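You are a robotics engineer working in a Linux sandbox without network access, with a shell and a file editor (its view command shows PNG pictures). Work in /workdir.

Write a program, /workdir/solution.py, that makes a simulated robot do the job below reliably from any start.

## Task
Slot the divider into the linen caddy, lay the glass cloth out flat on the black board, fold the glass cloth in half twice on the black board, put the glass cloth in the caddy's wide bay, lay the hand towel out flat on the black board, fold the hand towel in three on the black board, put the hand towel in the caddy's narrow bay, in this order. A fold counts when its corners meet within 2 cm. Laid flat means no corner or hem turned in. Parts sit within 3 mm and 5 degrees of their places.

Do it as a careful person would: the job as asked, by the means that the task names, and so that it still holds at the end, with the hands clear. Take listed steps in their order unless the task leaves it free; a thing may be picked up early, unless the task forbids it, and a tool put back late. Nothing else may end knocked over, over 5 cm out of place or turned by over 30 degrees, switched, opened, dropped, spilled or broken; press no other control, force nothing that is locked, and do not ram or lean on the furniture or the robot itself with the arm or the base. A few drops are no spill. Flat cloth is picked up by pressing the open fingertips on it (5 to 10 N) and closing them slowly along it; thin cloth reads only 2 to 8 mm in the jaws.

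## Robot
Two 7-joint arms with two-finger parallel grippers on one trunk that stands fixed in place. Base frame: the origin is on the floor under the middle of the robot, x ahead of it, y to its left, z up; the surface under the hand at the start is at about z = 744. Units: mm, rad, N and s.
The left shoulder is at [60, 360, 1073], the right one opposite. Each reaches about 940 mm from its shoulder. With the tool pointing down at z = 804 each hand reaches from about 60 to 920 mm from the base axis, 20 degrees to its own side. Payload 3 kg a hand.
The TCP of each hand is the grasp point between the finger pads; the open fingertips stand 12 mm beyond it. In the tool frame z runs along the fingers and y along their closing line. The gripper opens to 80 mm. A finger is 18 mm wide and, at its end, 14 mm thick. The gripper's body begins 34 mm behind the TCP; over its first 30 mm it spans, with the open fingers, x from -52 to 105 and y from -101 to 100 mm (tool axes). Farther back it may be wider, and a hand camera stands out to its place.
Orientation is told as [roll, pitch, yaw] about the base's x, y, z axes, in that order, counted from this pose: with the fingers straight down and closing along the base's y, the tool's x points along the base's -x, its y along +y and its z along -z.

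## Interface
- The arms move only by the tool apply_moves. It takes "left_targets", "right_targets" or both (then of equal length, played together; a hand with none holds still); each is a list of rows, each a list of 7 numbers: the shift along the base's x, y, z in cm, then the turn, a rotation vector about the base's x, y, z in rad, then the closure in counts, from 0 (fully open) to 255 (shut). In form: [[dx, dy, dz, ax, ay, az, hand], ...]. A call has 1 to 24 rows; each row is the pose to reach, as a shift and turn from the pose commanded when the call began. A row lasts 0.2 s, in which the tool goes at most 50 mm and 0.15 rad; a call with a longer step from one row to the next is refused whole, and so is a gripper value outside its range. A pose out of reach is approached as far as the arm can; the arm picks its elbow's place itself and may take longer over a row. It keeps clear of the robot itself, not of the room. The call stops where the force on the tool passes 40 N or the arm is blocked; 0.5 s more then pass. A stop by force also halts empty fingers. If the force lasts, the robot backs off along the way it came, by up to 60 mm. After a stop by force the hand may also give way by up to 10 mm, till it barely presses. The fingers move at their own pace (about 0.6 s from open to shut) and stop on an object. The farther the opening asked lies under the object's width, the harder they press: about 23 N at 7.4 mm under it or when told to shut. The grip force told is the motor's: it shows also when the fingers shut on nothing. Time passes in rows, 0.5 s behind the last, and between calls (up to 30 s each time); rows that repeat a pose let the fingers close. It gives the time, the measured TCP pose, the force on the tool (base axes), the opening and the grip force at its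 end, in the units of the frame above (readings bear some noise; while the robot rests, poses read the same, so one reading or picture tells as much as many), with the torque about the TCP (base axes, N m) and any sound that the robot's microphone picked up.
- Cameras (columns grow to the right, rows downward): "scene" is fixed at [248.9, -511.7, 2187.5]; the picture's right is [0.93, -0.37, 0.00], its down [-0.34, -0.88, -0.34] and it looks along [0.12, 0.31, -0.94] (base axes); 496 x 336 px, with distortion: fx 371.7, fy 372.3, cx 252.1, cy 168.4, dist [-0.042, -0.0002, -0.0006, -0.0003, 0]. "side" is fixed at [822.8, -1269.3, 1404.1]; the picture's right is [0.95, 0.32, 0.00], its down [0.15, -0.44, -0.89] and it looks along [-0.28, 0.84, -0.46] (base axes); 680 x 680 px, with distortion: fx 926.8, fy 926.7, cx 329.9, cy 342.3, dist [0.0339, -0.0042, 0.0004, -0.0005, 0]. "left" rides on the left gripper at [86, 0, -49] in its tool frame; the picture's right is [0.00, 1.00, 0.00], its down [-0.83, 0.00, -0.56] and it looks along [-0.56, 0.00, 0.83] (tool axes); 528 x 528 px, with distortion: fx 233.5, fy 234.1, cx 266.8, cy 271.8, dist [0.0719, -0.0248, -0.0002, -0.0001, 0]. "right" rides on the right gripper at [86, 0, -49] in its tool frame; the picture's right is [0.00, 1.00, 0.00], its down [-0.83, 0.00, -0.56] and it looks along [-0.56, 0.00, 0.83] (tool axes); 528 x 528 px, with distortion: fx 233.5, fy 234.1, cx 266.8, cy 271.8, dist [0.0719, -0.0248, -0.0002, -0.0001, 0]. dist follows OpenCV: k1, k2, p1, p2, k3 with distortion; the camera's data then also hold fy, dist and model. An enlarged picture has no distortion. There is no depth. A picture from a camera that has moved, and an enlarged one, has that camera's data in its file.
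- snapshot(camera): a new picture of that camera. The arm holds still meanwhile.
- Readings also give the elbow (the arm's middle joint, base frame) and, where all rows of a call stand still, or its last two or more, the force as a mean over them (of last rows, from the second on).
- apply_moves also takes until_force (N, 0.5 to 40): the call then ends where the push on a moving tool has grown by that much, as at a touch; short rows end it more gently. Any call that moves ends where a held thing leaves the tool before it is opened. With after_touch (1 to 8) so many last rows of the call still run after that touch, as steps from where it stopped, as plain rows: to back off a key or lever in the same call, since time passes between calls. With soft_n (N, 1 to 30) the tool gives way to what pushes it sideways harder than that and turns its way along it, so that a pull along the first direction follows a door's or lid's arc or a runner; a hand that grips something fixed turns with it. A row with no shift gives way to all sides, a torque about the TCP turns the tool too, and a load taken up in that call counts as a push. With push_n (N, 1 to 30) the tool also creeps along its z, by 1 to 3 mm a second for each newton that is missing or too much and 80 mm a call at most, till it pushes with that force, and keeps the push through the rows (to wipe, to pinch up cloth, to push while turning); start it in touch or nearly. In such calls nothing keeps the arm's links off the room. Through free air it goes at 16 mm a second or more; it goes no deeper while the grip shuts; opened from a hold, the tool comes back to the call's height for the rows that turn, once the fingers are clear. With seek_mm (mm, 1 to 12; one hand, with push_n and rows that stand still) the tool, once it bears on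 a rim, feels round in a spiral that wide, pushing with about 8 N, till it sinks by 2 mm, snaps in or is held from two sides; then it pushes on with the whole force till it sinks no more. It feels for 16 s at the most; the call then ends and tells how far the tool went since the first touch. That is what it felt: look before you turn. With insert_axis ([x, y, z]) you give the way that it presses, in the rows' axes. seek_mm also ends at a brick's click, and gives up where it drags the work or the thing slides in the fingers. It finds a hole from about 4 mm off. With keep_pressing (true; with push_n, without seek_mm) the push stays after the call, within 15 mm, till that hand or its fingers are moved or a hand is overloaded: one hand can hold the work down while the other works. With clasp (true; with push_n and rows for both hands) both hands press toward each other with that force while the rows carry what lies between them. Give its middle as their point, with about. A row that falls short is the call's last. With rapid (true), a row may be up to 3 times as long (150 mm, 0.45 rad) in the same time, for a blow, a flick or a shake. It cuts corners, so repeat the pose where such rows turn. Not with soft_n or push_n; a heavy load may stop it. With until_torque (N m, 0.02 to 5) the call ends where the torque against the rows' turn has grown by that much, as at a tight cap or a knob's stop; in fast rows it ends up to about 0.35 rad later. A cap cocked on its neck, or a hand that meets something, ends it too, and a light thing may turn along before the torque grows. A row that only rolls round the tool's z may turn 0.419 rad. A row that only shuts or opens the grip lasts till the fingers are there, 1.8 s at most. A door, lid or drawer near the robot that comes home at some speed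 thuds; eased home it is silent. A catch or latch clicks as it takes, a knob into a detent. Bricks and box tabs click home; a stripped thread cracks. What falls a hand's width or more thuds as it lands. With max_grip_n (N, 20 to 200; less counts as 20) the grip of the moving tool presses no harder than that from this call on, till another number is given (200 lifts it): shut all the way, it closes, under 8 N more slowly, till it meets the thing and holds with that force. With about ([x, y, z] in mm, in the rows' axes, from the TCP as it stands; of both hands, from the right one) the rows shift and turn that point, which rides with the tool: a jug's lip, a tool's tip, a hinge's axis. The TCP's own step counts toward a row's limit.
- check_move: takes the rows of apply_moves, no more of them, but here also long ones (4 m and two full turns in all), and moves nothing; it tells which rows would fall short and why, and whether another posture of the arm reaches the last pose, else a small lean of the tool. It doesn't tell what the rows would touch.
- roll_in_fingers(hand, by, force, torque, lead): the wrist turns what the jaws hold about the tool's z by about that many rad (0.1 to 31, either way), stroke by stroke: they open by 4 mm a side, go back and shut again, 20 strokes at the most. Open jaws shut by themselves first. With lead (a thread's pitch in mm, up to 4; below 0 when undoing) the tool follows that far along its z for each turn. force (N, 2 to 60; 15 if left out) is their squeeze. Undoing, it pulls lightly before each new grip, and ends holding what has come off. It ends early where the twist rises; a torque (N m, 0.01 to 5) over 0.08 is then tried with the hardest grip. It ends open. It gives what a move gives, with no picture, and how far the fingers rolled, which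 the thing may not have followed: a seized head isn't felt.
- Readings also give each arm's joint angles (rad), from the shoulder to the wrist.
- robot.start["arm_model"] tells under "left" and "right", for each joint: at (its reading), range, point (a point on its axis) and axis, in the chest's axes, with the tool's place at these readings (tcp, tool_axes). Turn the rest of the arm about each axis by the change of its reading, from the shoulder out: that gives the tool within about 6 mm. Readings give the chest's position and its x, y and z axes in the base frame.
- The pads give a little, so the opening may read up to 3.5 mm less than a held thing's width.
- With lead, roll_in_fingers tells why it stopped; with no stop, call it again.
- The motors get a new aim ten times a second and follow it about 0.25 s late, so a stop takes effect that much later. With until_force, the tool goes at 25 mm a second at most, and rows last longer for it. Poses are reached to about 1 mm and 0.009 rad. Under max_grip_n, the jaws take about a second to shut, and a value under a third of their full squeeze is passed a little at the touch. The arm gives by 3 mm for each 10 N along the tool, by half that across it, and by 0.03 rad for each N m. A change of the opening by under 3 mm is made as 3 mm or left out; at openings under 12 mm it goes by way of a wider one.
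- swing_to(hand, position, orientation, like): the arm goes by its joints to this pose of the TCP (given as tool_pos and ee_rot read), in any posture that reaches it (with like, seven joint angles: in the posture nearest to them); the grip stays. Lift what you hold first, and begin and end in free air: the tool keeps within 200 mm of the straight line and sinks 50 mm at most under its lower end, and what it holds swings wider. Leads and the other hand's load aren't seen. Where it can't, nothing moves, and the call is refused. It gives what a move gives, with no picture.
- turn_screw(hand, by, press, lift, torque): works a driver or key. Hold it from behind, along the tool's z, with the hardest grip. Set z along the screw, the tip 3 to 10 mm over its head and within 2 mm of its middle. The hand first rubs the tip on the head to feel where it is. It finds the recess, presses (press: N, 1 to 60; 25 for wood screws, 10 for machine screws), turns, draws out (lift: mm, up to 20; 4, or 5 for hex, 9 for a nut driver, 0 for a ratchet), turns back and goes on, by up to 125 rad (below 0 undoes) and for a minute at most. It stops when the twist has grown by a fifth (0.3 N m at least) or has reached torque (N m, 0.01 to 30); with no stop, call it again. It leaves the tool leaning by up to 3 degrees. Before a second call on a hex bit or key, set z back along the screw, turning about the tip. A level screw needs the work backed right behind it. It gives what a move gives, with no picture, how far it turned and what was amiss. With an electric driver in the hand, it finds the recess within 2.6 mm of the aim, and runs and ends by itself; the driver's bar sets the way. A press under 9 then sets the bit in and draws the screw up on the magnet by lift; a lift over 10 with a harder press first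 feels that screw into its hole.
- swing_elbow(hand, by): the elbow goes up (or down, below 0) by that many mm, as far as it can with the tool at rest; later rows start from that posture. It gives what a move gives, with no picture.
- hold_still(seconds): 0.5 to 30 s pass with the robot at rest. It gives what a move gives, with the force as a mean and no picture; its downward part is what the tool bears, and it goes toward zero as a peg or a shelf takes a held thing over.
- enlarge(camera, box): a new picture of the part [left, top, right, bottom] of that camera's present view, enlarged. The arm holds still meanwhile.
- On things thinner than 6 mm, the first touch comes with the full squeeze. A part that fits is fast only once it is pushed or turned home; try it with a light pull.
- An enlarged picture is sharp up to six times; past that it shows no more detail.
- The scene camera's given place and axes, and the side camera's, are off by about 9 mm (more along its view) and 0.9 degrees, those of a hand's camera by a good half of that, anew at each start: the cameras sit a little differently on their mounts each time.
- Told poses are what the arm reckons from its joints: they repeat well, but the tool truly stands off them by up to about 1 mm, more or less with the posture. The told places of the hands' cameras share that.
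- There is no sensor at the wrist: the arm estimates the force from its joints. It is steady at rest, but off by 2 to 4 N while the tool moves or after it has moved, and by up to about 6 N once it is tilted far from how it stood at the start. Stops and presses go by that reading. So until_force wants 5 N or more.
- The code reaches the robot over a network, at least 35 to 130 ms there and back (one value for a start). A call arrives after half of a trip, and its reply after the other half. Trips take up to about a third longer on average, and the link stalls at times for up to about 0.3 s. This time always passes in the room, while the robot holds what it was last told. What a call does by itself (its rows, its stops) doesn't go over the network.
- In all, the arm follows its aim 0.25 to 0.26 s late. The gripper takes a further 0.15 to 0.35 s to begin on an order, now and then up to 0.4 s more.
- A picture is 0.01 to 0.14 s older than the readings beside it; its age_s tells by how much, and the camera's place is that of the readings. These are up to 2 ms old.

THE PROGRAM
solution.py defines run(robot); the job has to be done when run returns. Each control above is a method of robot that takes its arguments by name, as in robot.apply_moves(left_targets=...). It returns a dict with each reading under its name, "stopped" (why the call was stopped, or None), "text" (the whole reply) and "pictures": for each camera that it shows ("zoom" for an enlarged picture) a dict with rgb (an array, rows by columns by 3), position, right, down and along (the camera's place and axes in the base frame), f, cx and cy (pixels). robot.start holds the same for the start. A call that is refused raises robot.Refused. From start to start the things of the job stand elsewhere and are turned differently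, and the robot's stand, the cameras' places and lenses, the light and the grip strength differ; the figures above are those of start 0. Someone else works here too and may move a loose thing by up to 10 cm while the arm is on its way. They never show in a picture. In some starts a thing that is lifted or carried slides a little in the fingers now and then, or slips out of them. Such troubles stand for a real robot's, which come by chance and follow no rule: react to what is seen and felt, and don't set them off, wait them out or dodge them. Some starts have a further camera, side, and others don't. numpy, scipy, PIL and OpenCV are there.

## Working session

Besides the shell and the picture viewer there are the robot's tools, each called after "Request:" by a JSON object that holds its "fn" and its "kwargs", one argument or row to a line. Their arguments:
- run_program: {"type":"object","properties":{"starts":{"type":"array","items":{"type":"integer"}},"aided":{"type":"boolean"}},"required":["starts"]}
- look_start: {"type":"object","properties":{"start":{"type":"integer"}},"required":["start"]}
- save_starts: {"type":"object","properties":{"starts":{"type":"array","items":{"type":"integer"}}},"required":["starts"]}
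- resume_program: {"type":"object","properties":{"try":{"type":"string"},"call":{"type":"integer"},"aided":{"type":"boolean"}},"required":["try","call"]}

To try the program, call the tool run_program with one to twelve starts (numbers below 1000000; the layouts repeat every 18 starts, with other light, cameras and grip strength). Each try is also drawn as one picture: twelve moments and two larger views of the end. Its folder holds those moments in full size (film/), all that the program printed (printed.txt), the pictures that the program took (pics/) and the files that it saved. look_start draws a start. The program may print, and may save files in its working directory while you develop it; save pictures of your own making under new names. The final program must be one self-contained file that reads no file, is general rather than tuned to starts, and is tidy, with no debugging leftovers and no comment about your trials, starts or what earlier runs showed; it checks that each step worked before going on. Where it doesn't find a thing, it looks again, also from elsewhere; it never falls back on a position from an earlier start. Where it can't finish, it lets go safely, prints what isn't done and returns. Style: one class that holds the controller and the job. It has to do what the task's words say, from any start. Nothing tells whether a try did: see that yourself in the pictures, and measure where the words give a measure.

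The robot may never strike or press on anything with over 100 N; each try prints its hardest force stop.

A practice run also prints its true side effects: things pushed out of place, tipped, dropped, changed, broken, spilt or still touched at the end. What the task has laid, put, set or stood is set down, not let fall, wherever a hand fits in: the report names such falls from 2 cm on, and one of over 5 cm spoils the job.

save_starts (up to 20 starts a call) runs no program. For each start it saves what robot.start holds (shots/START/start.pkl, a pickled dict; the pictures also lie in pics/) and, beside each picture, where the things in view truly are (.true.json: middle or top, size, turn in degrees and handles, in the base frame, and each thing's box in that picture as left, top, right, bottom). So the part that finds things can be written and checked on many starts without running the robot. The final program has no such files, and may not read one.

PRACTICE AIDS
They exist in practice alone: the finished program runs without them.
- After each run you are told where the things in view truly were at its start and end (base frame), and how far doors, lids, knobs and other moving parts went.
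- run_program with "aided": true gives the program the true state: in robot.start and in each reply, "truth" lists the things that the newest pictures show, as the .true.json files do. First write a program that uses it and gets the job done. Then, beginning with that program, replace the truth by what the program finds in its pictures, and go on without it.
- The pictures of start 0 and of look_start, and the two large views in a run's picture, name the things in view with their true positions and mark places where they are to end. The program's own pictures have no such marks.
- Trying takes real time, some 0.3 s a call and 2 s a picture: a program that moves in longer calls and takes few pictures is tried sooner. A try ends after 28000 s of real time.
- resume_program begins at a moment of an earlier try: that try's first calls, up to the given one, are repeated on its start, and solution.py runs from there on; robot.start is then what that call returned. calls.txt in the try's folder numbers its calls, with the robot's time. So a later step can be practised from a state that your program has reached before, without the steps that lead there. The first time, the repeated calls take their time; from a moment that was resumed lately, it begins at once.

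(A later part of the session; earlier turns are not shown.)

```bash
cd /workdir && cat src/a_head.py src/i_job.py src/z_run.py src/f_spread.py
```

```text
"""Fit a linen caddy's divider, then spread, fold and stow a glass cloth and a hand towel.

Lengths are in mm, angles in rad, places in the robot's base frame.
"""
from collections import namedtuple
from contextlib import suppress
from itertools import combinations, product, takewhile

import cv2
import numpy as np
from scipy import ndimage
from scipy.optimize import least_squares
from scipy.spatial.transform import Rotation

STEPS = ("slot the divider into the caddy", "lay the glass cloth out flat", "fold the glass cloth in half twice",
         "put the glass cloth in the wide bay", "lay the hand towel out flat", "fold the hand towel in three",
         "put the hand towel in the narrow bay")

HANDS = ("left", "right")
SIDE = {"left": 1.0, "right": -1.0}
OTHER = {"left": "right", "right": "left"}
TOOL_DOWN = np.diag([-1.0, 1.0, -1.0])
UP = np.array([0.0, 0.0, 1.0])
ROUND = np.array([[np.cos(k * np.pi / 8), np.sin(k * np.pi / 8)] for k in range(16)])

# The arm.
UPPER_ARM, FOREARM, WRIST_OFFSET, HAND_LENGTH = 326.6, 392.8, 88.0, 207.0
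WRIST_FAR, WRIST_NEAR, WRIST_OUT = 709.0, 205.0, 145.0
YAW_RANGE = (-3.45, 1.9)                # of the left tool against its arm; mirrored on the right
FINGERTIP = 12.0                        # beyond the TCP
FINGER = 14.0                           # thick
GIVE = 0.3                              # mm for each N along the tool
CAMERA_MOUNT = np.array([86.0, 0.0, -48.0])
FINGER_ROW, PALM_ROW = 0.22, 0.68       # a hand's own parts show below these slopes in its picture
HAND_SPHERES = np.array([[0, 0, -250, 50], [0, 0, -200, 50], [0, 0, -150, 48], [0, 0, -110, 50], [0, 0, -65, 36],
                         [42, -42, -130, 32], [-38, 0, -95, 24], [0, 40, -65, 36], [0, -40, -65, 36],
                         [0, 76, -65, 34], [0, -76, -65, 34], [88, 0, -55, 28], [0, 18, -5, 18], [0, -18, -5, 18]], float)
UNDERSIDE = np.array([[x, y, -34.0] for x in (-52, -10, 34) for y in np.linspace(-101, 101, 15)]
                     + [[x, y, -34.0] for x in (66, 86, 105) for y in (-22, 0, 22)])    # of gripper and camera

# The workplace.
BOARD_Z, TABLE_Z = 744.0, 740.0
RIM_Z, CADDY_FLOOR_Z, CADDY_WALL = 795.0, 746.0, 8.0
CADDY_SIZE = np.array([306.0, 374.0])
SLOT_OFFSET = 23.0                      # from the caddy's middle
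DIVIDER_SIZE, DIVIDER_HEIGHT = np.array([288.0, 12.0]), 52.0

# Handling.
TRAVEL_Z = 890.0
BETWEEN_HANDS = np.array([520.0, 0.0])   # where both hands work best together
ARM_GAP = 22.0                          # kept between the arms
HEM_INSET = 12.0                        # a corner is pinched so far along its hem
DOUBLE_INSETS = (31.0, 28.0)            # and so far on a doubled cloth, from its crease and from its loose side
HEM_SLACK = 1.5                         # each hand gives so much, as a taut hem snaps aside when let go
HEM_LIP = 29.0                          # the strip along a pinched hem that stands upright in the fingers
HEM_FOOT = 15.0                         # how far that strip stands out under the fingertips
FOLD_PULL = {2: 12.0, 3: 8.0, 4: 3.0}   # how far ahead of an evenly falling way a fold needs the hands, by its layers
RUN_UP = 100.0                          # a hanging cloth starts so far behind the place of its free end
NEAREST_X = 215.0                       # and no nearer to the trunk than this
DOUBLE_BITE = 38.0                      # so much is taken of two hems at once
HEM_TILT, HEM_DROP = 0.54, 22.0         # a turned hem is let go by hands that lean so far, from so high
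WAD = 9.0                               # a hem that holds the fingers farther apart is crumpled
SKIM = (0.45, 0.25)                     # the finger beside one hem, or several, aims so high over the board
RIDGE = 60.0                            # so much of a folded cloth's end is pinched up to carry it
HEM_FLAP = {2: 5.0, 3: 0.0, 4: 25.0}    # so much of a fold's hem is doubled over in the fingers, by its layers
STROKE = 68.0                           # so far one finger strokes away from the other
PINCH_PUSH = 7.5                        # N
HANDS_APART = 135.0                     # along a divider that one hand passes to the other
DIVIDER_BITE = 13.0                     # the TCP under the divider's top
PATIENCE = 600.0                        # s; so long a cloth is folded anew unless its corners surely meet
TIME_LIMIT = 2000.0                     # s; no cloth is shaken out after this

# A cloth: its sides, how thick one layer is, how much of a hem the fingers take, and its layers once folded.
Cloth = namedtuple("Cloth", "name long short layer bite layers")
GLASS_CLOTH = Cloth("glass cloth", 427.0, 309.0, 2.0, 26.0, 4)
HAND_TOWEL = Cloth("hand towel", 354.0, 244.0, 3.7, 27.0, 3)

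# A tool pose: TCP, turn about the vertical, opening, and lean (a rotation vector; None: as reach needs).
Pose = namedtuple("Pose", "at yaw opening lean", defaults=(None, None, None))

# A tip of a cloth's outline: its place, the ways along its two edges, the angle between these, how much
# it looks like a corner that lies open, how much is missing of such a corner, and how often it has been tried.
Tip = namedtuple("Tip", "at edges angle square blunt misses", defaults=(0.0, 0.0))

# A planned hang: how awkward it is, the tips, their nips and poses, the stages up and down, the place with its
# first side toward the held hem, and whether the cloth is turned over.
Hang = namedtuple("Hang", "cost tips nips poses up down place flips")

# A planned fold: how awkward it is, the corners that move, their nips and poses, the stages that lift them,
# the arch that follows, the corners that stay, the footprint and the layers that result, and the hands
# that have to take two loose corners at once.
Fold = namedtuple("Fold", "cost near nips poses up arch far after layers loose")

# A planned carry of a folded cloth: how awkward it is, the packet with its first side toward the end that is
# held, the nip and its pose, the stages that lift it, and the direction and yaw with which it is laid down.
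Carry = namedtuple("Carry", "cost packet nips poses up way yaw")


class Trouble(Exception):
    """A step did not work."""


def unit(v):
    v = np.asarray(v, float)
    return v / max(np.linalg.norm(v), 1e-9)


def heading(angle):
    return np.array([np.cos(angle), np.sin(angle)])


def angle_of(v):
    return float(np.arctan2(v[1], v[0]))


def normal_of(v):
    return np.array([-v[1], v[0]])


def wrap(angle, period=2 * np.pi):
    return (angle + period / 2) % period - period / 2


def count_near(places, xy):
    return sum(np.linalg.norm(place - xy) < 60 for place in places)


def loft(cloth, layers):
    """How high so many layers of a cloth lie when nothing presses them."""
    return (1.8 * layers - 0.6) * cloth.layer


def folded_size(cloth, layers):
    """The sides of a folded cloth, across its last crease and along it."""
    if cloth is HAND_TOWEL:
        return np.array([cloth.long * (4 - layers) / 3, cloth.short])
    return np.array([cloth.long / 2, cloth.short] if layers == 2 else [cloth.short / 2, cloth.long / 2])


def at_height(xy, z):
    return np.array([xy[0], xy[1], z], float)


def turn(vector):
    return cv2.Rodrigues(np.asarray(vector, float))[0]


def turn_between(first, second):
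    return Rotation.from_matrix(second @ first.T).as_rotvec()


def tool_axes(yaw, lean):
    return turn(lean) @ turn(yaw * UP) @ TOOL_DOWN


def lean_toward(way):
    """The lean that points the fingers toward a level direction, by as many rad as that is long."""
    return at_height(-normal_of(way), 0.0)


def fingertips(pose):
    return pose.at + FINGERTIP * tool_axes(pose.yaw, pose.lean)[:, 2]


class Nip(namedtuple("Nip", "at closing opening dip cost astride stacked", defaults=(0.0, 0.0, False, False))):
    """A way to pinch cloth: where, along what line and from what opening the fingers close, by what angle the
    finger behind dips under the one ahead, how much less it is liked than the best way, whether both
    fingers stand beside the cloth, and whether they have to take several hems at once."""

    @staticmethod
    def at_edge(at, inward, bite, thickness, gap=9.0):
        """One finger on the cloth and one beside it, which turns the edge up between them."""
        return Nip(at + (bite - gap) / 2 * inward, inward, bite + gap, (thickness + 1) / (bite + gap + FINGER))

    def fingers(self):
        return self.at + np.outer((1, -1), self.closing) * (self.opening + FINGER) / 2


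class Arch(namedtuple("Arch", "goals way rise pull yaws peek")):
    """The way of two hands over a fold: where the fingertips end, the direction, the height, the yaws, and by
    how much the hands lean on the way so as to see ahead."""

    def moved(self, shifts):
        """The arch with its two goals shifted, but as far apart as before."""
        left, right = (self.goals[hand] + at_height(shift, 0.0) for hand, shift in zip(HANDS, shifts))
        half = unit(left - right) * np.linalg.norm(self.goals["left"] - self.goals["right"]) / 2
        return self._replace(goals={hand: (left + right) / 2 + SIDE[hand] * half for hand in HANDS})


    # ------------------------------------------------------------------ the job

    def release(self):
        """Park the empty hands, and set down whatever the others still hold."""
        holding = list(filter(self.holds, HANDS))
        for hand in set(HANDS).difference(holding):
            if self.tcp(hand)[2] < TRAVEL_Z:
                self.let_go([hand])
            if holding:
                self.move([{hand: self.rest_pose(hand)}])
        if holding:
            self.set_down(holding)

    def put_away(self, cloth):
        """Spread, fold and stow a cloth, beginning anew if a step has gone wrong."""
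        near, began = None, self.state["time_s"]
        for attempt in takewhile(lambda _: self.state["time_s"] < TIME_LIMIT, range(10)):
            self.arm_room = ARM_GAP
            try:
                outline, first = self.spread(cloth, near)
                near, strict = outline.middle, self.state["time_s"] - began < PATIENCE
                if self.fold(cloth, outline, first, attempt % 3 < 2):
                    self.stow(cloth, self.fold_again(cloth, first.after, strict), strict)
                    return
            except (Trouble, self.robot.Refused) as trouble:
                self.log("TROUBLE", trouble)
                near = None
                self.release()
        raise Trouble("the %s could not be folded and stowed" % cloth.name)

    def work(self):
        left = STEPS
        try:
            self.find_workplace()
            self.fit_divider()
            for cloth, left in ((GLASS_CLOTH, STEPS[1:]), (HAND_TOWEL, STEPS[4:])):
                self.heap, self.held = None, []
                self.put_away(cloth)
        except (Trouble, self.robot.Refused) as trouble:
            print("Stopped because %s. Not done: %s." % (trouble, "; ".join(left)))
        with suppress(Trouble, self.robot.Refused):
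            self.release()
            self.travel({})


def run(robot):
    LinenJob(robot).work()

    # ------------------------------------------------------------------ spreading

    def room(self, xy, overhang=25.0):
        """How far points are from the caddy, the other cloth and from hanging too far over the table's edge."""
        gaps = [overhang - self.table.outside(xy), self.caddy.outside(xy)]
        return np.min(gaps + [self.heap.outside(xy) - 30] if self.heap else gaps, axis=0)

    def strain(self, hand, xy):
        """How far points on the table lie outside the ring in which a hand works upright."""
        span = np.linalg.norm(xy - self.shoulder[hand][:2], axis=-1)
        return np.maximum(span - 760, 0) + np.maximum(305 - span, 0)

    def pair_strain(self, left, right):
        """The same for both hands at once, and how far each is in the way of the other's arm."""
        total = 0.0
        for hand, own, other in (("left", left, right), ("right", right, left)):
            arm = own - self.shoulder[hand][:2]
            wrist = own - 220 * arm / np.linalg.norm(arm, axis=-1, keepdims=True)
            total += self.strain(hand, own) + 0.5 * np.maximum(190 - np.linalg.norm(other - wrist, axis=-1), 0)
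        return total

    def plan_place(self, depth, width, final):
        """Where to lay a sheet: its first side leads away from the robot, and each hand reaches its two corners.

        A final place has to be on the board; at any other, one of the sheet's ends should suit both hands.
        """
        ticks = np.linspace(-1, 1, 41) * (100 if final else 200)
        middles = self.board.world(np.stack(np.meshgrid(ticks, ticks), -1).reshape(-1, 1, 2))
        best = None
        for turned in np.arange(-14, 17) * 0.05:
            sheet = Frame(np.zeros(2), self.board.yaw + turned, np.array([depth, width]))
            corners = middles + sheet.corners()
            grips = middles + sheet._replace(size=sheet.size - (16, 2 * HEM_INSET)).corners()
            rim = np.concatenate([corners, (corners + np.roll(corners, 1, axis=1)) / 2], axis=1)
            overhang = self.board.outside(corners)
            room = np.concatenate([self.room(rim), self.room(corners[:, ::3] - 60 * sheet.axes[0], np.inf) + 30], axis=1)
            strain = np.concatenate([self.strain("right", grips[:, :2]), self.strain("left", grips[:, 2:])], axis=1)
            cost = ((strain ** 2).sum(axis=1) / 80 + 0.3 * np.maximum(60 - room, 0).max(axis=1)
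                    + 0.03 * np.linalg.norm(middles[:, 0] - self.board.middle, axis=1))
            if final:
                cost += (0.02 * np.maximum(overhang + 35, 0) ** 2 + 10 * np.maximum(overhang + 18, 0)).sum(axis=1)
                cost += 30 * abs(turned - 0.05) + 3 * np.maximum(np.abs(self.board.local(corners[:, ::3])[..., 1]) - 175, 0).sum(axis=1)
            else:
                cost += 0.002 * (np.maximum(overhang + 25, 0) ** 2).sum(axis=1) + 2 * np.maximum(50 - room, 0).sum(axis=1)
                cost += np.min([self.pair_strain(grips[:, a], grips[:, a ^ 1]) for a in range(4)], axis=0) + 8 * abs(turned)
            if best is None or cost.min() < best[0]:
                best = cost.min(), sheet._replace(middle=middles[np.argmin(cost), 0])
        return best[1]

    def plan_trail(self, hand, length):
        """Where one hand starts and ends drawing the cloth out, so that each end comes to lie by one hand."""
        ticks = np.arange(-300, 301, 20.0)
        middles = self.board.world(np.stack(np.meshgrid(ticks, ticks), -1).reshape(-1, 1, 2))
        best = None
        for turned in np.arange(0, 8) * 0.1:
            way = SIDE[hand] * normal_of(heading(self.board.yaw + turned))
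            line = middles + np.linspace(-length / 2, length / 2, 7)[:, None] * way
            start = line[:, 0] - 70 * way
            cost = (self.strain(hand, line[:, -1]) + self.strain(OTHER[hand], line[:, 0])
                    + 3 * np.maximum(np.linalg.norm(start - self.shoulder[hand][:2], axis=1) - 840, 0)
< truncated lines 298-317 >
...ngth + 20, self.pose(hand)
        twist = np.clip(pose.yaw - self.bearing(hand, pose.at), -1.2, 1.2)
        points = [at_height(0.8 * pose.at[:2] + 0.2 * start, top - 100), at_height(start, top), at_height(start, top - 40),
                  at_height(end + 0.15 * (start - end), BOARD_Z + 70), at_height(end, BOARD_Z + 22)]
        self.move([{hand: Pose(at, self.bearing(hand, at) + twist)} for at in points], 42.0)
        self.set_down([hand], 15 * unit(end - start))
        return end + unit(start - end) * length / 2

    def shake_out(self, cloth, outline):
        """Pinch up the top layer of a cloth that is folded or in the caddy and draw it out; returns where to."""
        ring, frame = outline.points.astype(np.float32), Frame.around(outline.points)
        spots = sorted(frame.world(list(product(np.linspace(-0.4, 0.4, 9), repeat=2)) * frame.size),
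                       key=lambda xy: -cv2.pointPolygonTest(ring, xy.tolist(), True))
        for spot, closing in product(spots, self.caddy.axes):
            hand, nip = self.hand_for(spot), Nip(spot, closing, 64.0)
            caged = any(self.bay(kind).outside(nip.fingers()).max() < -16 for kind in (GLASS_CLOTH, HAND_TOWEL))
            options = list(self.pinch_stances({hand: nip}, 12.0 if caged else 4.0))
            if options and (caged or self.caddy.outside(nip.fingers()).min() > 16):
                poses = min(options, key=lambda option: option[0] + 0.05 * abs(option[1][hand].yaw))[1]
                if self.travel(self.over({hand: nip}, poses, 90)) or not self.pinch({hand: nip}, poses, 8.0 + 25 * caged, 160 * UP):
                    break
                return self.trail(cloth, hand)
        return None

    def clear_heap(self):
        """Slide the waiting cloth to the left if it lies on the board; True if so."""
        overlap = self.board.size[1] / 2 - self.board.local(self.heap.world(self.heap.size / 2 * ROUND))[:, 1].min()
        if overlap > 25:
            start = self.heap._replace(yaw=self.bearing("left", self.heap.middle))
            self.slide(start, start._replace(middle=start.middle + (overlap + 90) * self.board.axes[1]), 12.0)
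        return overlap > 25

    def plan_single(self, cloth, outline, tips):
        """How one hand best takes the tip that is likeliest a corner: the tip, its nip and the pose."""
        options = [((0.4 + tip.square + 0.5 * (tip.angle < 1.3) + 0.003 * np.linalg.norm(tip.at - outline.middle))
                    * np.exp(-0.3 * tip.misses - 0.25 * cost - 0.03 * abs(poses[hand].yaw - self.bearing(hand, tip.at))
                             - 0.002 * self.strain(hand, self.board.middle) - 0.7 * count_near(self.held, tip.at)),
                    [tip], {hand: nip}, poses)
                   for tip in tips for nip in self.nips(cloth, outline, tip) for hand in HANDS
                   for cost, poses in self.pinch_stances({hand: nip}, cloth.layer)]
        if not options:
            raise Trouble("no part of the %s can be pinched" % cloth.name)
        return max(options, key=lambda option: option[0])[1:]

    def held_stance(self, points, yaws):
        """A stance for hands that hold cloth, with yaws as near to the wanted ones as the wrists allow."""
        twists = {h: SIDE[h] * (yaws[h] - self.bearing(h, points[h])) for h in points}
        return self.stance(points, {h: yaws[h] + SIDE[h] * (np.clip(twists[h], YAW_RANGE[0] + 0.05, YAW_RANGE[1] - 0.05) - twists[h])
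                                    for h in points})

    def plan_hang(self, cloth, poses, stretch, place, flips):
        """The stages from two pinches up till the cloth hangs free, those that lay it on a place, and their cost.

        It is laid along the place's first side, and dragged a little as it touches, which turns its lowest hem out.
        """
        first = {h: fingertips(poses[h])[:2] for h in HANDS}
        centre, across = (first["left"] + first["right"]) / 2, first["left"] - first["right"]
        swing = wrap(wrap(place.yaw, np.pi) + np.pi / 2 - angle_of(across))
        drop, end = place.size[0] - HEM_LIP, place.size[0] / 2 - HEM_LIP + HEM_FOOT * (not flips)
        low = (HEM_FOOT if flips else 4) + 0.7 * cloth.layer

        def stage(middle, z, share=1.0):
            half = (np.linalg.norm(across) + share * stretch) / 2 * heading(angle_of(across) + share * swing)
            return self.held_stance({h: at_height(middle + SIDE[h] * half, BOARD_Z + z) for h in HANDS},
                                    {h: poses[h].yaw + share * swing for h in HANDS})

        for drag in (100.0, 75.0, 50.0, 30.0, 10.0):
            touch = end - drop - drag - 10
            start = place.world([(touch - 25, side * place.size[1] / 2) for side in (1, -1)])
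            if (start[:, 0].min() > NEAREST_X and self.table.local(start)[:, 0].max() < self.table.size[0] / 2 - 75
                    and all(np.linalg.norm(xy - self.shoulder[h][:2]) > 240 for h, xy in product(HANDS, start))
                    and stage(start.mean(axis=0), drop + 30) and stage(place.world((touch, 0)), drop)):
                break
        up = [stage(centre + share * (start.mean(axis=0) - centre), rise * (drop + 30), share)
              for share, rise in ((0.0, 0.25), (0.15, 0.65), (0.4, 0.9), (0.7, 1.0), (1.0, 1.0))]
        down = [stage(place.world((x, 0)), z)
                for x, z in ((touch, drop), (touch + 45 + drag, drop - 45), (end - 40, low + 28), (end, low))]
        if not all(up + down):
            return None, None, np.inf
        down[-1] = {h: pose._replace(at=pose.at + 12 * np.linalg.norm(pose.lean) * UP) for h, pose in down[-1].items()}
        wrung = max(abs(poses[h].yaw + swing - last[h].yaw) for h in HANDS for last in down)
        return up, down, 1.5 * wrung + 0.3 * abs(swing) + (100 - drag) / 200

    def plan_pair(self, cloth, outline, tips, length, place):
        """How to hang the cloth by two tips that are at most a length apart, and lay it on a place; or None."""
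        choices = []
        for left, right in (tips, tips[::-1]):
            across = unit(left.at - right.at)
            if abs(wrap(angle_of(across) - np.pi / 2)) < 2.0:
                choices += [({"left": a, "right": b}, across) for a in self.nips(cloth, outline, left, -across)
                            for b in self.nips(cloth, outline, right, across)]
        slack = np.clip(length - np.linalg.norm(tips[0].at - tips[1].at), 0, 15)
        best, oblong = None, outline.is_oblong(cloth)
        for nips, across in sorted(choices, key=lambda choice: sum(nip.cost for nip in choice[0].values())):
            if best and sum(nip.cost for nip in nips.values()) > best.cost - 0.3:
                break
            gathered = sum(0.3 * nip.opening * abs(nip.closing @ across) for nip in nips.values())
            ahead = (outline.middle - tips[0].at) @ normal_of(across) < 0
            lays = [(place, ahead or not oblong)] + [(place.facing(place.yaw + np.pi), False)] * int(ahead and oblong)
            for (cost, poses), (lay, flips) in product(self.pinch_stances(nips, cloth.layer), lays):
                cost += 0.8 * (flips and oblong) + max(60 - self.arm_gap(poses), 0) / 40
                if best is None or cost < best.cost:
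                    up, down, awkward = self.plan_hang(cloth, poses, slack - gathered, lay, flips)
                    if up and (best is None or cost + awkward < best.cost):
                        best = Hang(cost + awkward, tips, nips, poses, up, down, lay, flips)
        return best

    def hang_out(self, cloth, plan):
        """Lift the cloth by what the two hands hold and lay it down; returns where it is then."""
        self.move(plan.up)
        if all(map(self.holds, HANDS)):
            self.dbg("taut")
            self.move(plan.down, 34.0)
        holding = [h for h in HANDS if self.holds(h)]
        if len(holding) == 1 and self.tcp(holding[0])[2] > TRAVEL_Z:
            self.move([{OTHER[holding[0]]: self.rest_pose(OTHER[holding[0]])}])
            return self.trail(cloth, holding[0])
        way, again = plan.place.axes[0], min(count_near(self.held, tip.at) for tip in plan.tips)
        self.held = list(plan.place.corners()[1:3]) * (1 + again)
        where = (self.tcp("left") + self.tcp("right"))[:2] / 2 - 0.45 * plan.place.size[0] * way
        self.log("laid", plan.place, [(self.width(h), np.linalg.norm(self.pose(h).lean)) for h in HANDS])
        if self.tcp("left")[2] > RIM_Z or not plan.flips:
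            self.set_down(HANDS)
        elif all(abs(self.axes(h)[:2, 1] @ way) > 0.7 for h in HANDS):
            self.lay_hem(way, (12.0, 4.0), 19.0, (33.0, 12.0))
        else:
            self.move([self.shifted(HANDS, at_height(10 * way, -10))])
            self.set_down(HANDS, 12 * way)
        if len(holding) == 2 and plan.place.size[0] == cloth.long and all(nip.dip for nip in plan.nips.values()):
            self.dbg("let go", pic=self.picture("scene").size)
            self.smooth(plan.place, cloth.layer)
        return where if holding else None

    def flat_corners(self, cloth, outline):
        """The cloth's corners if it lies flat with all its corners and hems out, else None."""
        corners, blunt = outline.corners(self.board.yaw)
        sides = side_lengths(corners)
        errors = sides - np.roll([cloth.long, cloth.short] * 2, int(sides[0] < sides[1]))
        self.log("flat?", errors, skew_of(corners), blunt, outline.strays(corners), outline.area / cloth.long / cloth.short, self.board.outside(outline.points).max())
        if (-16 < errors.min() and errors.max() < 18 and skew_of(corners) < 20 and blunt < 12 and outline.strays(corners) < 18
                and outline.area > 0.95 * cloth.long * cloth.short):
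            return corners
        return None

    def likely_hems(self, cloth, outline, tips):
        """Pairs of tips that a whole, uncovered hem seems to join: (likelihood, the two tips, the hem's length)."""
        oblong = outline.is_oblong(cloth)

        def corner_like(tip):
            least = 0.6 if tip.angle < 1.4 else 0.35 if tip.angle < 1.8 else 0.25 if oblong else 0.08
            return (least + (1 - least) * tip.square) * np.exp(-0.3 * tip.misses)

        for one, two in combinations(tips, 2):
            for length in (cloth.short, cloth.long):
                error = np.linalg.norm(one.at - two.at) - length
                leeway = 20 if error > 0 else 14 + 24 * (2 - one.square - two.square)
                odds = corner_like(one) * corner_like(two) * np.exp(-(error / leeway) ** 2)
                if odds > 0.02:
                    shown = trace_edge(outline.view, one.at, two.at, BOARD_Z + cloth.layer, 8)[1]
                    odds *= np.exp(-np.sum(~shown) / 6)
                    if odds > (0.02 if oblong else 0.035):
                        yield odds, (one, two), length

    def best_hang(self, cloth, outline, pairs):
        """The most promising way to hang the cloth, of pairs as likely_hems gives them; or None."""
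        places, best = {}, (0.0, None)
        for odds, tips, length in sorted(pairs, key=lambda pair: -pair[0]):
            if odds > best[0]:
                if length not in places:
                    places[length] = self.plan_place(cloth.long if length == cloth.short else cloth.short, min(length, cloth.long + 50),
                                                     length == cloth.short)
                plan = self.plan_pair(cloth, outline, tips, length, places[length])
                self.log("option", odds, [t.at for t in tips], length, plan and plan.cost)
                if plan and odds * np.exp(-0.15 * plan.cost) > best[0]:
                    best = odds * np.exp(-0.15 * plan.cost), plan
        return best[1]

    def spread(self, cloth, near=None):
        """Lay a cloth out flat on the board, where it can be folded; returns its outline and the first fold.

        A heap is drawn out by one tip and then stretched between its two ends, which bares a hem. Hung by the
        corners of a bare hem, the cloth falls open; the last time, that is a short hem.
        """
        shunned, trailed, most_open, stalled = [], False, 0.0, 0
        for attempt in takewhile(lambda _: self.state["time_s"] < TIME_LIMIT, range(24)):
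            outline = self.find_cloth(cloth, near)
            if self.heap and attempt % 3 == 0 and self.clear_heap():
                continue
            corners = self.flat_corners(cloth, outline)
            tips = [tip._replace(misses=count_near(shunned, tip.at)) for tip in outline.tips(outline.is_oblong(cloth))
                    if self.caddy.outside(tip.at) > 15]
            if not tips or self.caddy.outside(outline.middle) < 0 or attempt < 3 and outline.is_doubled(cloth):
                self.dbg("look", outline=outline.points, tips=[], cloth=cloth.name)
                self.held, near, trailed, most_open = [], self.shake_out(cloth, outline), False, 0.0
                continue
            self.dbg("look", outline=outline.points, tips=[(t.at, unit(t.edges[0] + t.edges[1]), t.square) for t in tips], cloth=cloth.name)
            if corners is not None and self.board.outside(outline.points).max() < 3:
                plan = self.plan_fold(cloth, np.roll(corners, np.argmax(side_lengths(corners)), axis=0), 2)
                self.log("first fold", plan and plan.cost)
                if plan:
                    return outline, plan
            share = outline.area / (cloth.long * cloth.short)
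            stalled = 0 if share > min(1.05 * most_open, 0.8) else stalled + 1
            most_open = max(most_open, share)
            stale, lengthy = (0.35, 0.15) if outline.is_oblong(cloth) else (0.5, 0.5)
            pairs = [(odds * lengthy ** (length == cloth.long) * stale ** sum(count_near(self.held, tip.at) for tip in pair), pair, length)
                     for odds, pair, length in self.likely_hems(cloth, outline, tips) if stalled < 2]
            if trailed:
                ends = sorted(combinations(tips, 2), key=lambda p: -np.linalg.norm(p[0].at - p[1].at) - 25 * (p[0].square + p[1].square))
                pairs += [(odds, pair, np.hypot(cloth.long, cloth.short)) for odds, pair in zip((0.2, 0.12), ends)]
            hang = self.best_hang(cloth, outline, pairs)
            tried, nips, poses = hang[1:4] if hang else self.plan_single(cloth, outline, tips)
            self.dbg("pair", nips={h: tuple(n) for h, n in nips.items()})
            if self.travel(self.over(nips, poses, 70)) or not self.pinch(nips, poses, 4.0 if share > 0.7 else 9.0,
                                                                         (30 if hang else 100) * UP):
                shunned, near = shunned + [tip.at for tip in tried], outline.middle
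            elif hang:
                shunned, near, trailed = [], self.hang_out(cloth, hang), False
            else:
                shunned, self.held, near, trailed, most_open = [], [], self.trail(cloth, *nips), True, 0.0
        raise Trouble("the %s would not lie flat" % cloth.name)
```

```bash
cd /workdir && cat src/e_pinch.py src/h_stow.py
```

```text
    # ------------------------------------------------------------------ pinching cloth

    def surface(self, nip):
        """The height of what lies under the higher of the two fingers."""
        return self.level(nip.fingers(), 9.0)

    def nips(self, cloth, outline, tip, toward=(0.0, 0.0)):
        """The ways to pinch a tip of the cloth; toward is where the other hand will hold it."""
        inward = unit(tip.edges[0] + tip.edges[1])
        nips = []
        if tip.square > 0.4:
            for along, across in (tip.edges, tip.edges[::-1]):
                nip = Nip.at_edge(tip.at + (HEM_INSET + tip.blunt) * along, across, cloth.bite + 5 * tip.misses, cloth.layer)
                nips.append(nip._replace(cost=0.7 * tip.misses))
        for skew in (0.0, 0.4, -0.4, 0.8, -0.8):
            closing = heading(angle_of(inward) + np.pi / 2 + skew)
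            cost = 0.5 * abs(skew) + 2.0 * (tip.square > 0.4)
            for depth in (32.0, 24.0):
                low, high = outline.span(tip.at + depth * inward, closing)
                if high - low < 68:
                    at = tip.at + depth * inward + (low + high) / 2 * closing
                    nips.append(Nip(at, closing, min(high - low + 24, 80.0), 0.0, cost + 0.5 * tip.misses, True))
                    break
            if high - low > 50:
                nips.append(Nip(tip.at + 36 * inward, closing, 54.0, 0.0, cost + 0.3))
        for nip in nips:
            crowded = self.heap is not None and self.heap.outside(nip.fingers()).min() < 25
            stepped = self.board.outside(nip.fingers()).prod() < 0
            if self.caddy.outside(nip.fingers()).min() > 16:
                yield nip._replace(cost=nip.cost + 8.0 * crowded + 1.2 * stepped + 0.7 * (nip.closing @ toward) ** 2)

    def pinch_stances(self, nips, thickness):
        """Every set of poses in which the hands can make these nips, each with how awkward it is."""
        points = {h: at_height(nip.at, self.surface(nip) + thickness) for h, nip in nips.items()}
        dips = {h: lean_toward(nip.dip * nip.closing) for h, nip in nips.items()}
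        for yaws in product(*(self.yaws(h, nip.at, angle_of(nip.closing) - np.pi / 2) for h, nip in nips.items())):
            poses = self.stance(points, dict(zip(nips, yaws)), dips)
            if poses:
                yield sum(nips[h].cost + 2 * np.linalg.norm(poses[h].lean - dips[h]) for h in nips), poses

    def holds(self, hand):
        return self.opening[hand] == 0 and self.width(hand) > 0.45

    @staticmethod
    def over(nips, poses, height):
        """The poses with the open fingertips a height over their nips."""
        return {h: p._replace(at=p.at + (height + 9 * np.linalg.norm(p.lean)) * UP, opening=nips[h].opening)
                for h, p in poses.items()}

    def bear(self, hands, rows=3):
        """Let the fingertips sink till they press on something."""
        for _ in range(5):
            if min(map(self.push, hands)) > 4.5 and min(self.sunk[h] for h in hands) > 0:
                return
            self.apply({h: self.in_place(h, [self.opening[h]] * rows) for h in hands}, push_n=PINCH_PUSH)

    def press(self, nips, poses, slack):
        """Press the open fingertips down, from slack mm over the poses on.

        False if the hands haven't got there; two hands then keep farther apart the next time.
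        """
        if self.move([self.over(nips, poses, slack + 12), self.over(nips, poses, slack)], 30.0) == "fell short":
            self.arm_room += 12.0 * (len(poses) > 1)
            self.log("PRESS FELL SHORT", self.arm_room, self.state["text"][:200])
            self.move([self.shifted(poses, 100 * UP)])
            return False
        self.bear(poses, int(4 + slack / 3))
        return True

    def skimming_tilts(self, nips):
        """Feel how thick the hems are; returns by how much each hand must dip for its finger behind to skim the board."""
        def dip(hand):
            return self.axes(hand)[2, 1] * np.sign(self.axes(hand)[:2, 1] @ nips[hand].closing)

        def level(hand, ahead):
            return fingertips(self.pose(hand))[2] + ahead * dip(hand)

        floors = {h: level(h, -nip.opening / 2 - FINGER) for h, nip in nips.items() if nip.dip}
        if floors:
            self.apply({h: self.in_place(h, [nips[h].opening] * 3, lean_toward((0.2 * nips[h].dip - dip(h)) * nips[h].closing))
                        for h in floors}, push_n=PINCH_PUSH)
            self.bear(floors)
        steps = {h: level(h, nips[h].opening / 2) - floor for h, floor in floors.items()}
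        self.log("felt", {h: (round(floors[h] - self.surface(nips[h]), 1), round(steps[h], 1)) for h in steps})
        return {h: (step - SKIM[nips[h].stacked]) / (nips[h].opening + FINGER) - dip(h) for h, step in steps.items()}

    def pinch(self, nips, poses, slack, lift):
        """Press the open fingertips down, close them along the cloth and lift.

        Fingers that stand on the bare board are eased off it, as they would jam.
        Returns whether every hand holds; if not, all have let go again.
        """
        if not self.press(nips, poses, slack):
            return False
        tilts = self.skimming_tilts(nips)
        eased = {h: [(self.tcp(h) + 1.2 * UP, self.axes(h), gap) for gap in [nip.opening] * 2 + [0.0] * 2]
                 for h, nip in nips.items() if nip.astride}
        if eased:
            self.apply(eased)
        pressed = {h: self.in_place(h, [nip.opening] * 2 + [0.0] * 2, lean_toward(tilts.get(h, 0.0) * nip.closing))
                   for h, nip in nips.items() if not nip.astride}
        if pressed:
            self.apply(pressed, push_n=PINCH_PUSH)
        if max(map(self.width, poses)) > 20:
            self.grip(poses, [0.0])
        self.log("pinched", [(h, nips[h].dip > 0, fingertips(self.pose(h))[2] - self.surface(nips[h]), self.width(h), self.state[h + "_finger_force"], self.force(h)[2]) for h in poses])
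        stopped = self.move([self.shifted(poses, lift)])
        self.log("lifted", [self.width(h) for h in poses])
        if not stopped and all(map(self.holds, poses)):
            return True
        self.put_back(nips, poses)
        return False

    def put_back(self, nips, poses):
        """Lower whatever has been pinched up to where it lay, and let go."""
        if any(map(self.holds, poses)):
            self.move([{h: p._replace(at=p.at + at_height(-4 * nips[h].closing * (nips[h].dip > 0), 5)) for h, p in poses.items()}], 24.0)
        self.let_go(poses)

    def shifted(self, hands, shift):
        """The stage in which hands have moved on by a shift without turning."""
        return {h: self.pose(h)._replace(at=self.tcp(h) + shift) for h in hands}

    def let_go(self, hands, away=(0.0, 0.0), opening=60.0):
        """Open the fingers and draw them off the cloth; a leaning hand rises as they part."""
        rise = max(abs(self.axes(h)[2, 1]) for h in hands) * opening / 2
        if rise > 3:
            self.grip(hands, [max(map(self.width, hands)) + 14])
            self.move([self.shifted(hands, at_height(0.5 * np.asarray(away), rise))])
        self.grip(hands, [opening])
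        self.move([self.shifted(hands, at_height(away, height)) for height in (28, 110)])

    @staticmethod
    def raised(poses, opening):
        """The poses raised so that the lower finger of a leaning hand keeps the height of the fingertips' middle."""
        return {h: p._replace(at=p.at + abs(tool_axes(p.yaw, p.lean)[2, 1]) * (opening / 2 + FINGER) * UP) for h, p in poses.items()}

    def lay_hem(self, way, tilted, opening, stroked, pressed=False):
        """Let go of a hem that stands upright under both hands, stroke it over forward and, if asked, press it down.

        The fingers open when they are so far ahead and down as tilted says, and go on to stroked.
        """
        def stage(ahead, down):
            poses = self.stance({h: fingertips(pose) + at_height(ahead * way, -down) for h, pose in start.items()},
                                {h: pose.yaw for h, pose in start.items()})
            return self.raised(poses or self.shifted(HANDS, 0.0), opening - 2 * FINGER)

        start = {h: self.pose(h) for h in HANDS}
        self.move([stage(*tilted)], 12.0)
        self.dbg("tilted")
        self.grip(HANDS, [opening])
        self.dbg("opened")
        self.move([stage(*stroked)], 12.0)
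        self.dbg("stroked")
        if pressed:
            self.bear(HANDS)
        self.move([self.shifted(HANDS, height * UP) for height in (28, 110)])

    def smooth(self, sheet, thickness):
        """Pin a sheet near its two corners ahead with one finger of each hand, and stroke its hem out with the other."""
        places = sheet.world([(sheet.size[0] / 2 - 56, side * (sheet.size[1] / 2 - 22)) for side in (1, -1)])
        places = sorted(places, key=lambda xy: xy @ (self.tcp("right") - self.tcp("left"))[:2])
        nips = {h: Nip(at, sheet.axes[0], 80.0 - STROKE, 0.02 + 0.005 * thickness) for h, at in zip(HANDS, places)}
        poses = min((poses for _, poses in self.pinch_stances(nips, thickness)), default=None,
                    key=lambda poses: sum(abs(poses[h].yaw - self.pose(h).yaw) for h in HANDS))
        if poses and not self.travel(self.over(nips, poses, 60)) and self.press(nips, poses, 2.0):
            self.log("pinned", [(fingertips(self.pose(h))[2] - BOARD_Z, self.force(h)) for h in nips])
            rows = {h: self.in_place(h, np.minimum(np.linspace(80 - STROKE, 100, 10)[1:], 80)) for h in nips}
            self.apply({h: [(at + at_height((gap - nip.opening) / 2 * nip.closing, 0.0), axes, gap) for at, axes, gap in rows[h]]
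                        for h, nip in nips.items()}, push_n=PINCH_PUSH)
            self.move([self.shifted(nips, 120 * UP)])

    def slide(self, start, goal, thickness):
        """Press on a thing, the fingers along its second side, and slide it from one footprint to another."""
        swing, options = wrap(goal.yaw - start.yaw), []
        for hand in HANDS:
            nips = {hand: Nip(start.middle, start.axes[1], 70.0)}
            for cost, poses in self.pinch_stances(nips, thickness):
                end = self.stance({hand: at_height(goal.middle, fingertips(poses[hand])[2])},
                                  {hand: poses[hand].yaw + swing}, {hand: np.zeros(3)})
                if end:
                    options.append((cost + 2 * np.linalg.norm(end[hand].lean) + 0.05 * abs(end[hand].yaw), hand, nips, poses, end))
        if not options:
            raise Trouble("what has to be slid lies out of reach")
        _, hand, nips, poses, end = min(options, key=lambda option: option[0])
        if not self.travel(self.over(nips, poses, 70)) and self.press(nips, poses, 7.0):
            sunk = (poses[hand].at - self.tcp(hand))[2] + self.sunk[hand]
            self.move([{hand: end[hand]._replace(at=end[hand].at - sunk * UP)}], 20.0, push_n=PINCH_PUSH - 1)
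            self.log("slid", fingertips(self.pose(hand)), self.force(hand))
            self.move([self.shifted([hand], 100 * UP)])

    # ------------------------------------------------------------------ stowing

    def bay(self, cloth):
        """The floor of the wide bay for the glass cloth, of the narrow one for the towel."""
        side = np.sign(self.slot) * (-1 if cloth is GLASS_CLOTH else 1)
        inner = CADDY_SIZE / 2 - CADDY_WALL
        near, far = self.slot + side * DIVIDER_SIZE[1] / 2, side * inner[1]
        return Frame(self.caddy.world((0, (near + far) / 2)), self.caddy.yaw, np.array([2 * inner[0], abs(far - near)]))

    def laying_stages(self, hand, cloth, length, way, yaw):
        """The stages that trail a hanging packet along its bay, in about a direction; None if they are out of reach.

        The last leads backward, so that no drooping corner is drawn under the held end.
        """
        bay = self.bay(cloth).facing(angle_of(way))
        yaw, drop = yaw + wrap(bay.yaw - angle_of(way)), length - RIDGE + 10
        foot, end, low = 25 - bay.size[0] / 2, bay.size[0] / 2 - 58, cloth.layers * cloth.layer
        path = (foot, drop + 90), (foot, drop + 12), (foot + 55, drop - 22), (end - 20, low + 50), (end, low + 30), (end - 14, low)
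        stages = [self.stance({hand: at_height(bay.world((x, 0)), CADDY_FLOOR_Z + z)}, {hand: yaw}) for x, z in path]
        return stages if all(stages) else None

    def plan_carry(self, cloth, packet, bite=RIDGE):
        """How to take a folded cloth by an end that has only hems and lay it in its bay; None if it can't be done."""
        hand, length, options = self.hand_for(self.caddy.middle), packet.size[0], []
        thickness = 0.7 * cloth.layers * cloth.layer
        for held in [packet] + [packet.facing(packet.yaw + np.pi)] * (cloth is HAND_TOWEL):
            nips = {hand: Nip.at_edge(held.world((length / 2, 0)), -held.axes[0], bite, thickness + 1, 6.0)._replace(stacked=True)}
            for cost, poses in self.pinch_stances(nips, thickness):
                up = [self.stance({hand: at_height(held.world((x, 0)), z)}, {hand: poses[hand].yaw}) for x, z in
                      ((length / 2 - 17, BOARD_Z + 10), (length / 2 - 87, BOARD_Z + 110), (-0.25 * length, RIM_Z + length - 20))]
                for way, laps in product(np.outer((1, -1), self.caddy.axes[0]), (-1, 0, 1)):
                    swing = wrap(angle_of(way) - held.yaw) + 2 * np.pi * laps
                    down = abs(swing) < 4 and all(up) and self.laying_stages(hand, cloth, length, way, poses[hand].yaw + swing)
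                    if down:
                        leans = sum(np.linalg.norm(stage[hand].lean) for stage in up + down + down[-1:] * 3)
                        options.append(Carry(cost + 0.15 * abs(swing) + leans / 2, held, nips, poses, up, way, poses[hand].yaw + swing))
        return min(options, key=lambda plan: plan.cost, default=None)

    def take_packet(self, cloth, plan):
        """Pinch up a packet's end and lift it; False, with the packet lying as before, if too little is held."""
        (hand,), out = plan.nips, plan.packet.axes[0]
        if not self.pinch(plan.nips, plan.poses, 7.0, at_height(-16 * out, 50)):
            return False
        self.dbg("peeled", w=self.width(hand))
        if self.width(hand) > 0.6 * cloth.layers * cloth.layer:
            return True
        self.move(plan.up[:1], 20.0)
        self.open_ridge(hand)
        return False

    def open_ridge(self, hand):
        """Let go of a ridge at a packet's end; the fingers bear on the cloth as they part, which draws it flat."""
        self.grip([hand], [0.0] * 4, push_n=4.0)
        pose, width = self.pose(hand), self.width(hand)
        self.dbg("carry", z=fingertips(pose)[2], f=self.force(hand))
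        stages = [{hand: pose._replace(at=pose.at - 0.5 * UP, opening=min(width + gap, 80.0))} for gap in np.linspace(10, RIDGE, 7)]
        self.move(stages[:1] * 2)
        self.move(stages[1:])
        self.dbg("carry", z=fingertips(pose)[2], f=self.force(hand))
        self.move([self.shifted([hand], 100 * UP)])

    def lay_packet(self, cloth, plan):
        """Carry the packet over its bay, follow the caddy if that has been moved, and lay the packet down."""
        (hand,), length = plan.nips, plan.packet.size[0]
        stages = self.laying_stages(hand, cloth, length, plan.way, plan.yaw)
        self.move(plan.up[1:], 30.0)
        for _ in range(3):
            self.move(stages[:1], 30.0)
            if not self.holds(hand):
                raise Trouble("the %s has slipped" % cloth.name)
            view = self.picture(hand)
            caddy, support = fit_box(view, self.caddy, (110.0, 40.0, 10.0, 4.0), CADDY_LOOKS)
            self.dbg("carry", w=self.width(hand), shift=caddy.middle - self.caddy.middle, support=support.tolist())
            if support.max(axis=1).min() < 8 or np.abs(caddy.corners() - self.caddy.corners()).max() < 9:
                break
            self.caddy = caddy
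            stages = self.laying_stages(hand, cloth, length, plan.way, plan.yaw) or stages
        if self.move(stages[1:], 20.0) and self.tcp(hand)[2] > RIM_Z:
            raise Trouble("the %s has slipped or caught" % cloth.name)
        self.open_ridge(hand)

    def check_stowed(self, cloth):
        """Make sure that the packet lies within its bay and has kept its shape."""
        self.find_caddy()
        bay, area = self.bay(cloth), folded_size(cloth, cloth.layers).prod()
        outline = Outline.find(self.look_along(self.hand_for(bay.middle), bay), cloth, self.table, self.caddy, cloth.layers)
        self.dbg("stowed", over=outline and bay.outside(outline.points).max(), wrinkled=outline and outline.wrinkled(), area=outline and outline.area / area)
        if not (outline and bay.outside(outline.points).max() < 16 and 0.84 < outline.area / area < 1.11 and outline.wrinkled() < 2300):
            raise Trouble("the %s doesn't lie folded in its bay" % cloth.name)

    def stow(self, cloth, packet, strict):
        """Put a folded cloth into its bay; how much of its end is taken changes from one try to the next."""
        for attempt, more in enumerate((2, 10, 6) * 3):
            self.find_caddy()
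            outline, corners = self.measure(cloth, packet.facing(packet.yaw + np.pi / 2), cloth.layers, strict and not attempt)
            packet = Frame.through(corners).facing(packet.yaw)
            plan = self.plan_carry(cloth, packet, RIDGE + more)
            if plan is None or self.board.outside(corners).max() > -5:
                toward = self.board.world(np.clip(self.board.local(self.caddy.middle), (0, -60), 60))
                packet = self.shove(cloth, packet, cloth.layers, toward, lambda goal: self.plan_carry(cloth, goal))
            elif self.approach(cloth, outline, plan, attempt % 3 < 2) and self.take_packet(cloth, plan):
                self.lay_packet(cloth, plan)
                return self.check_stowed(cloth)
        raise Trouble("the folded %s can't be taken up whole" % cloth.name)
```

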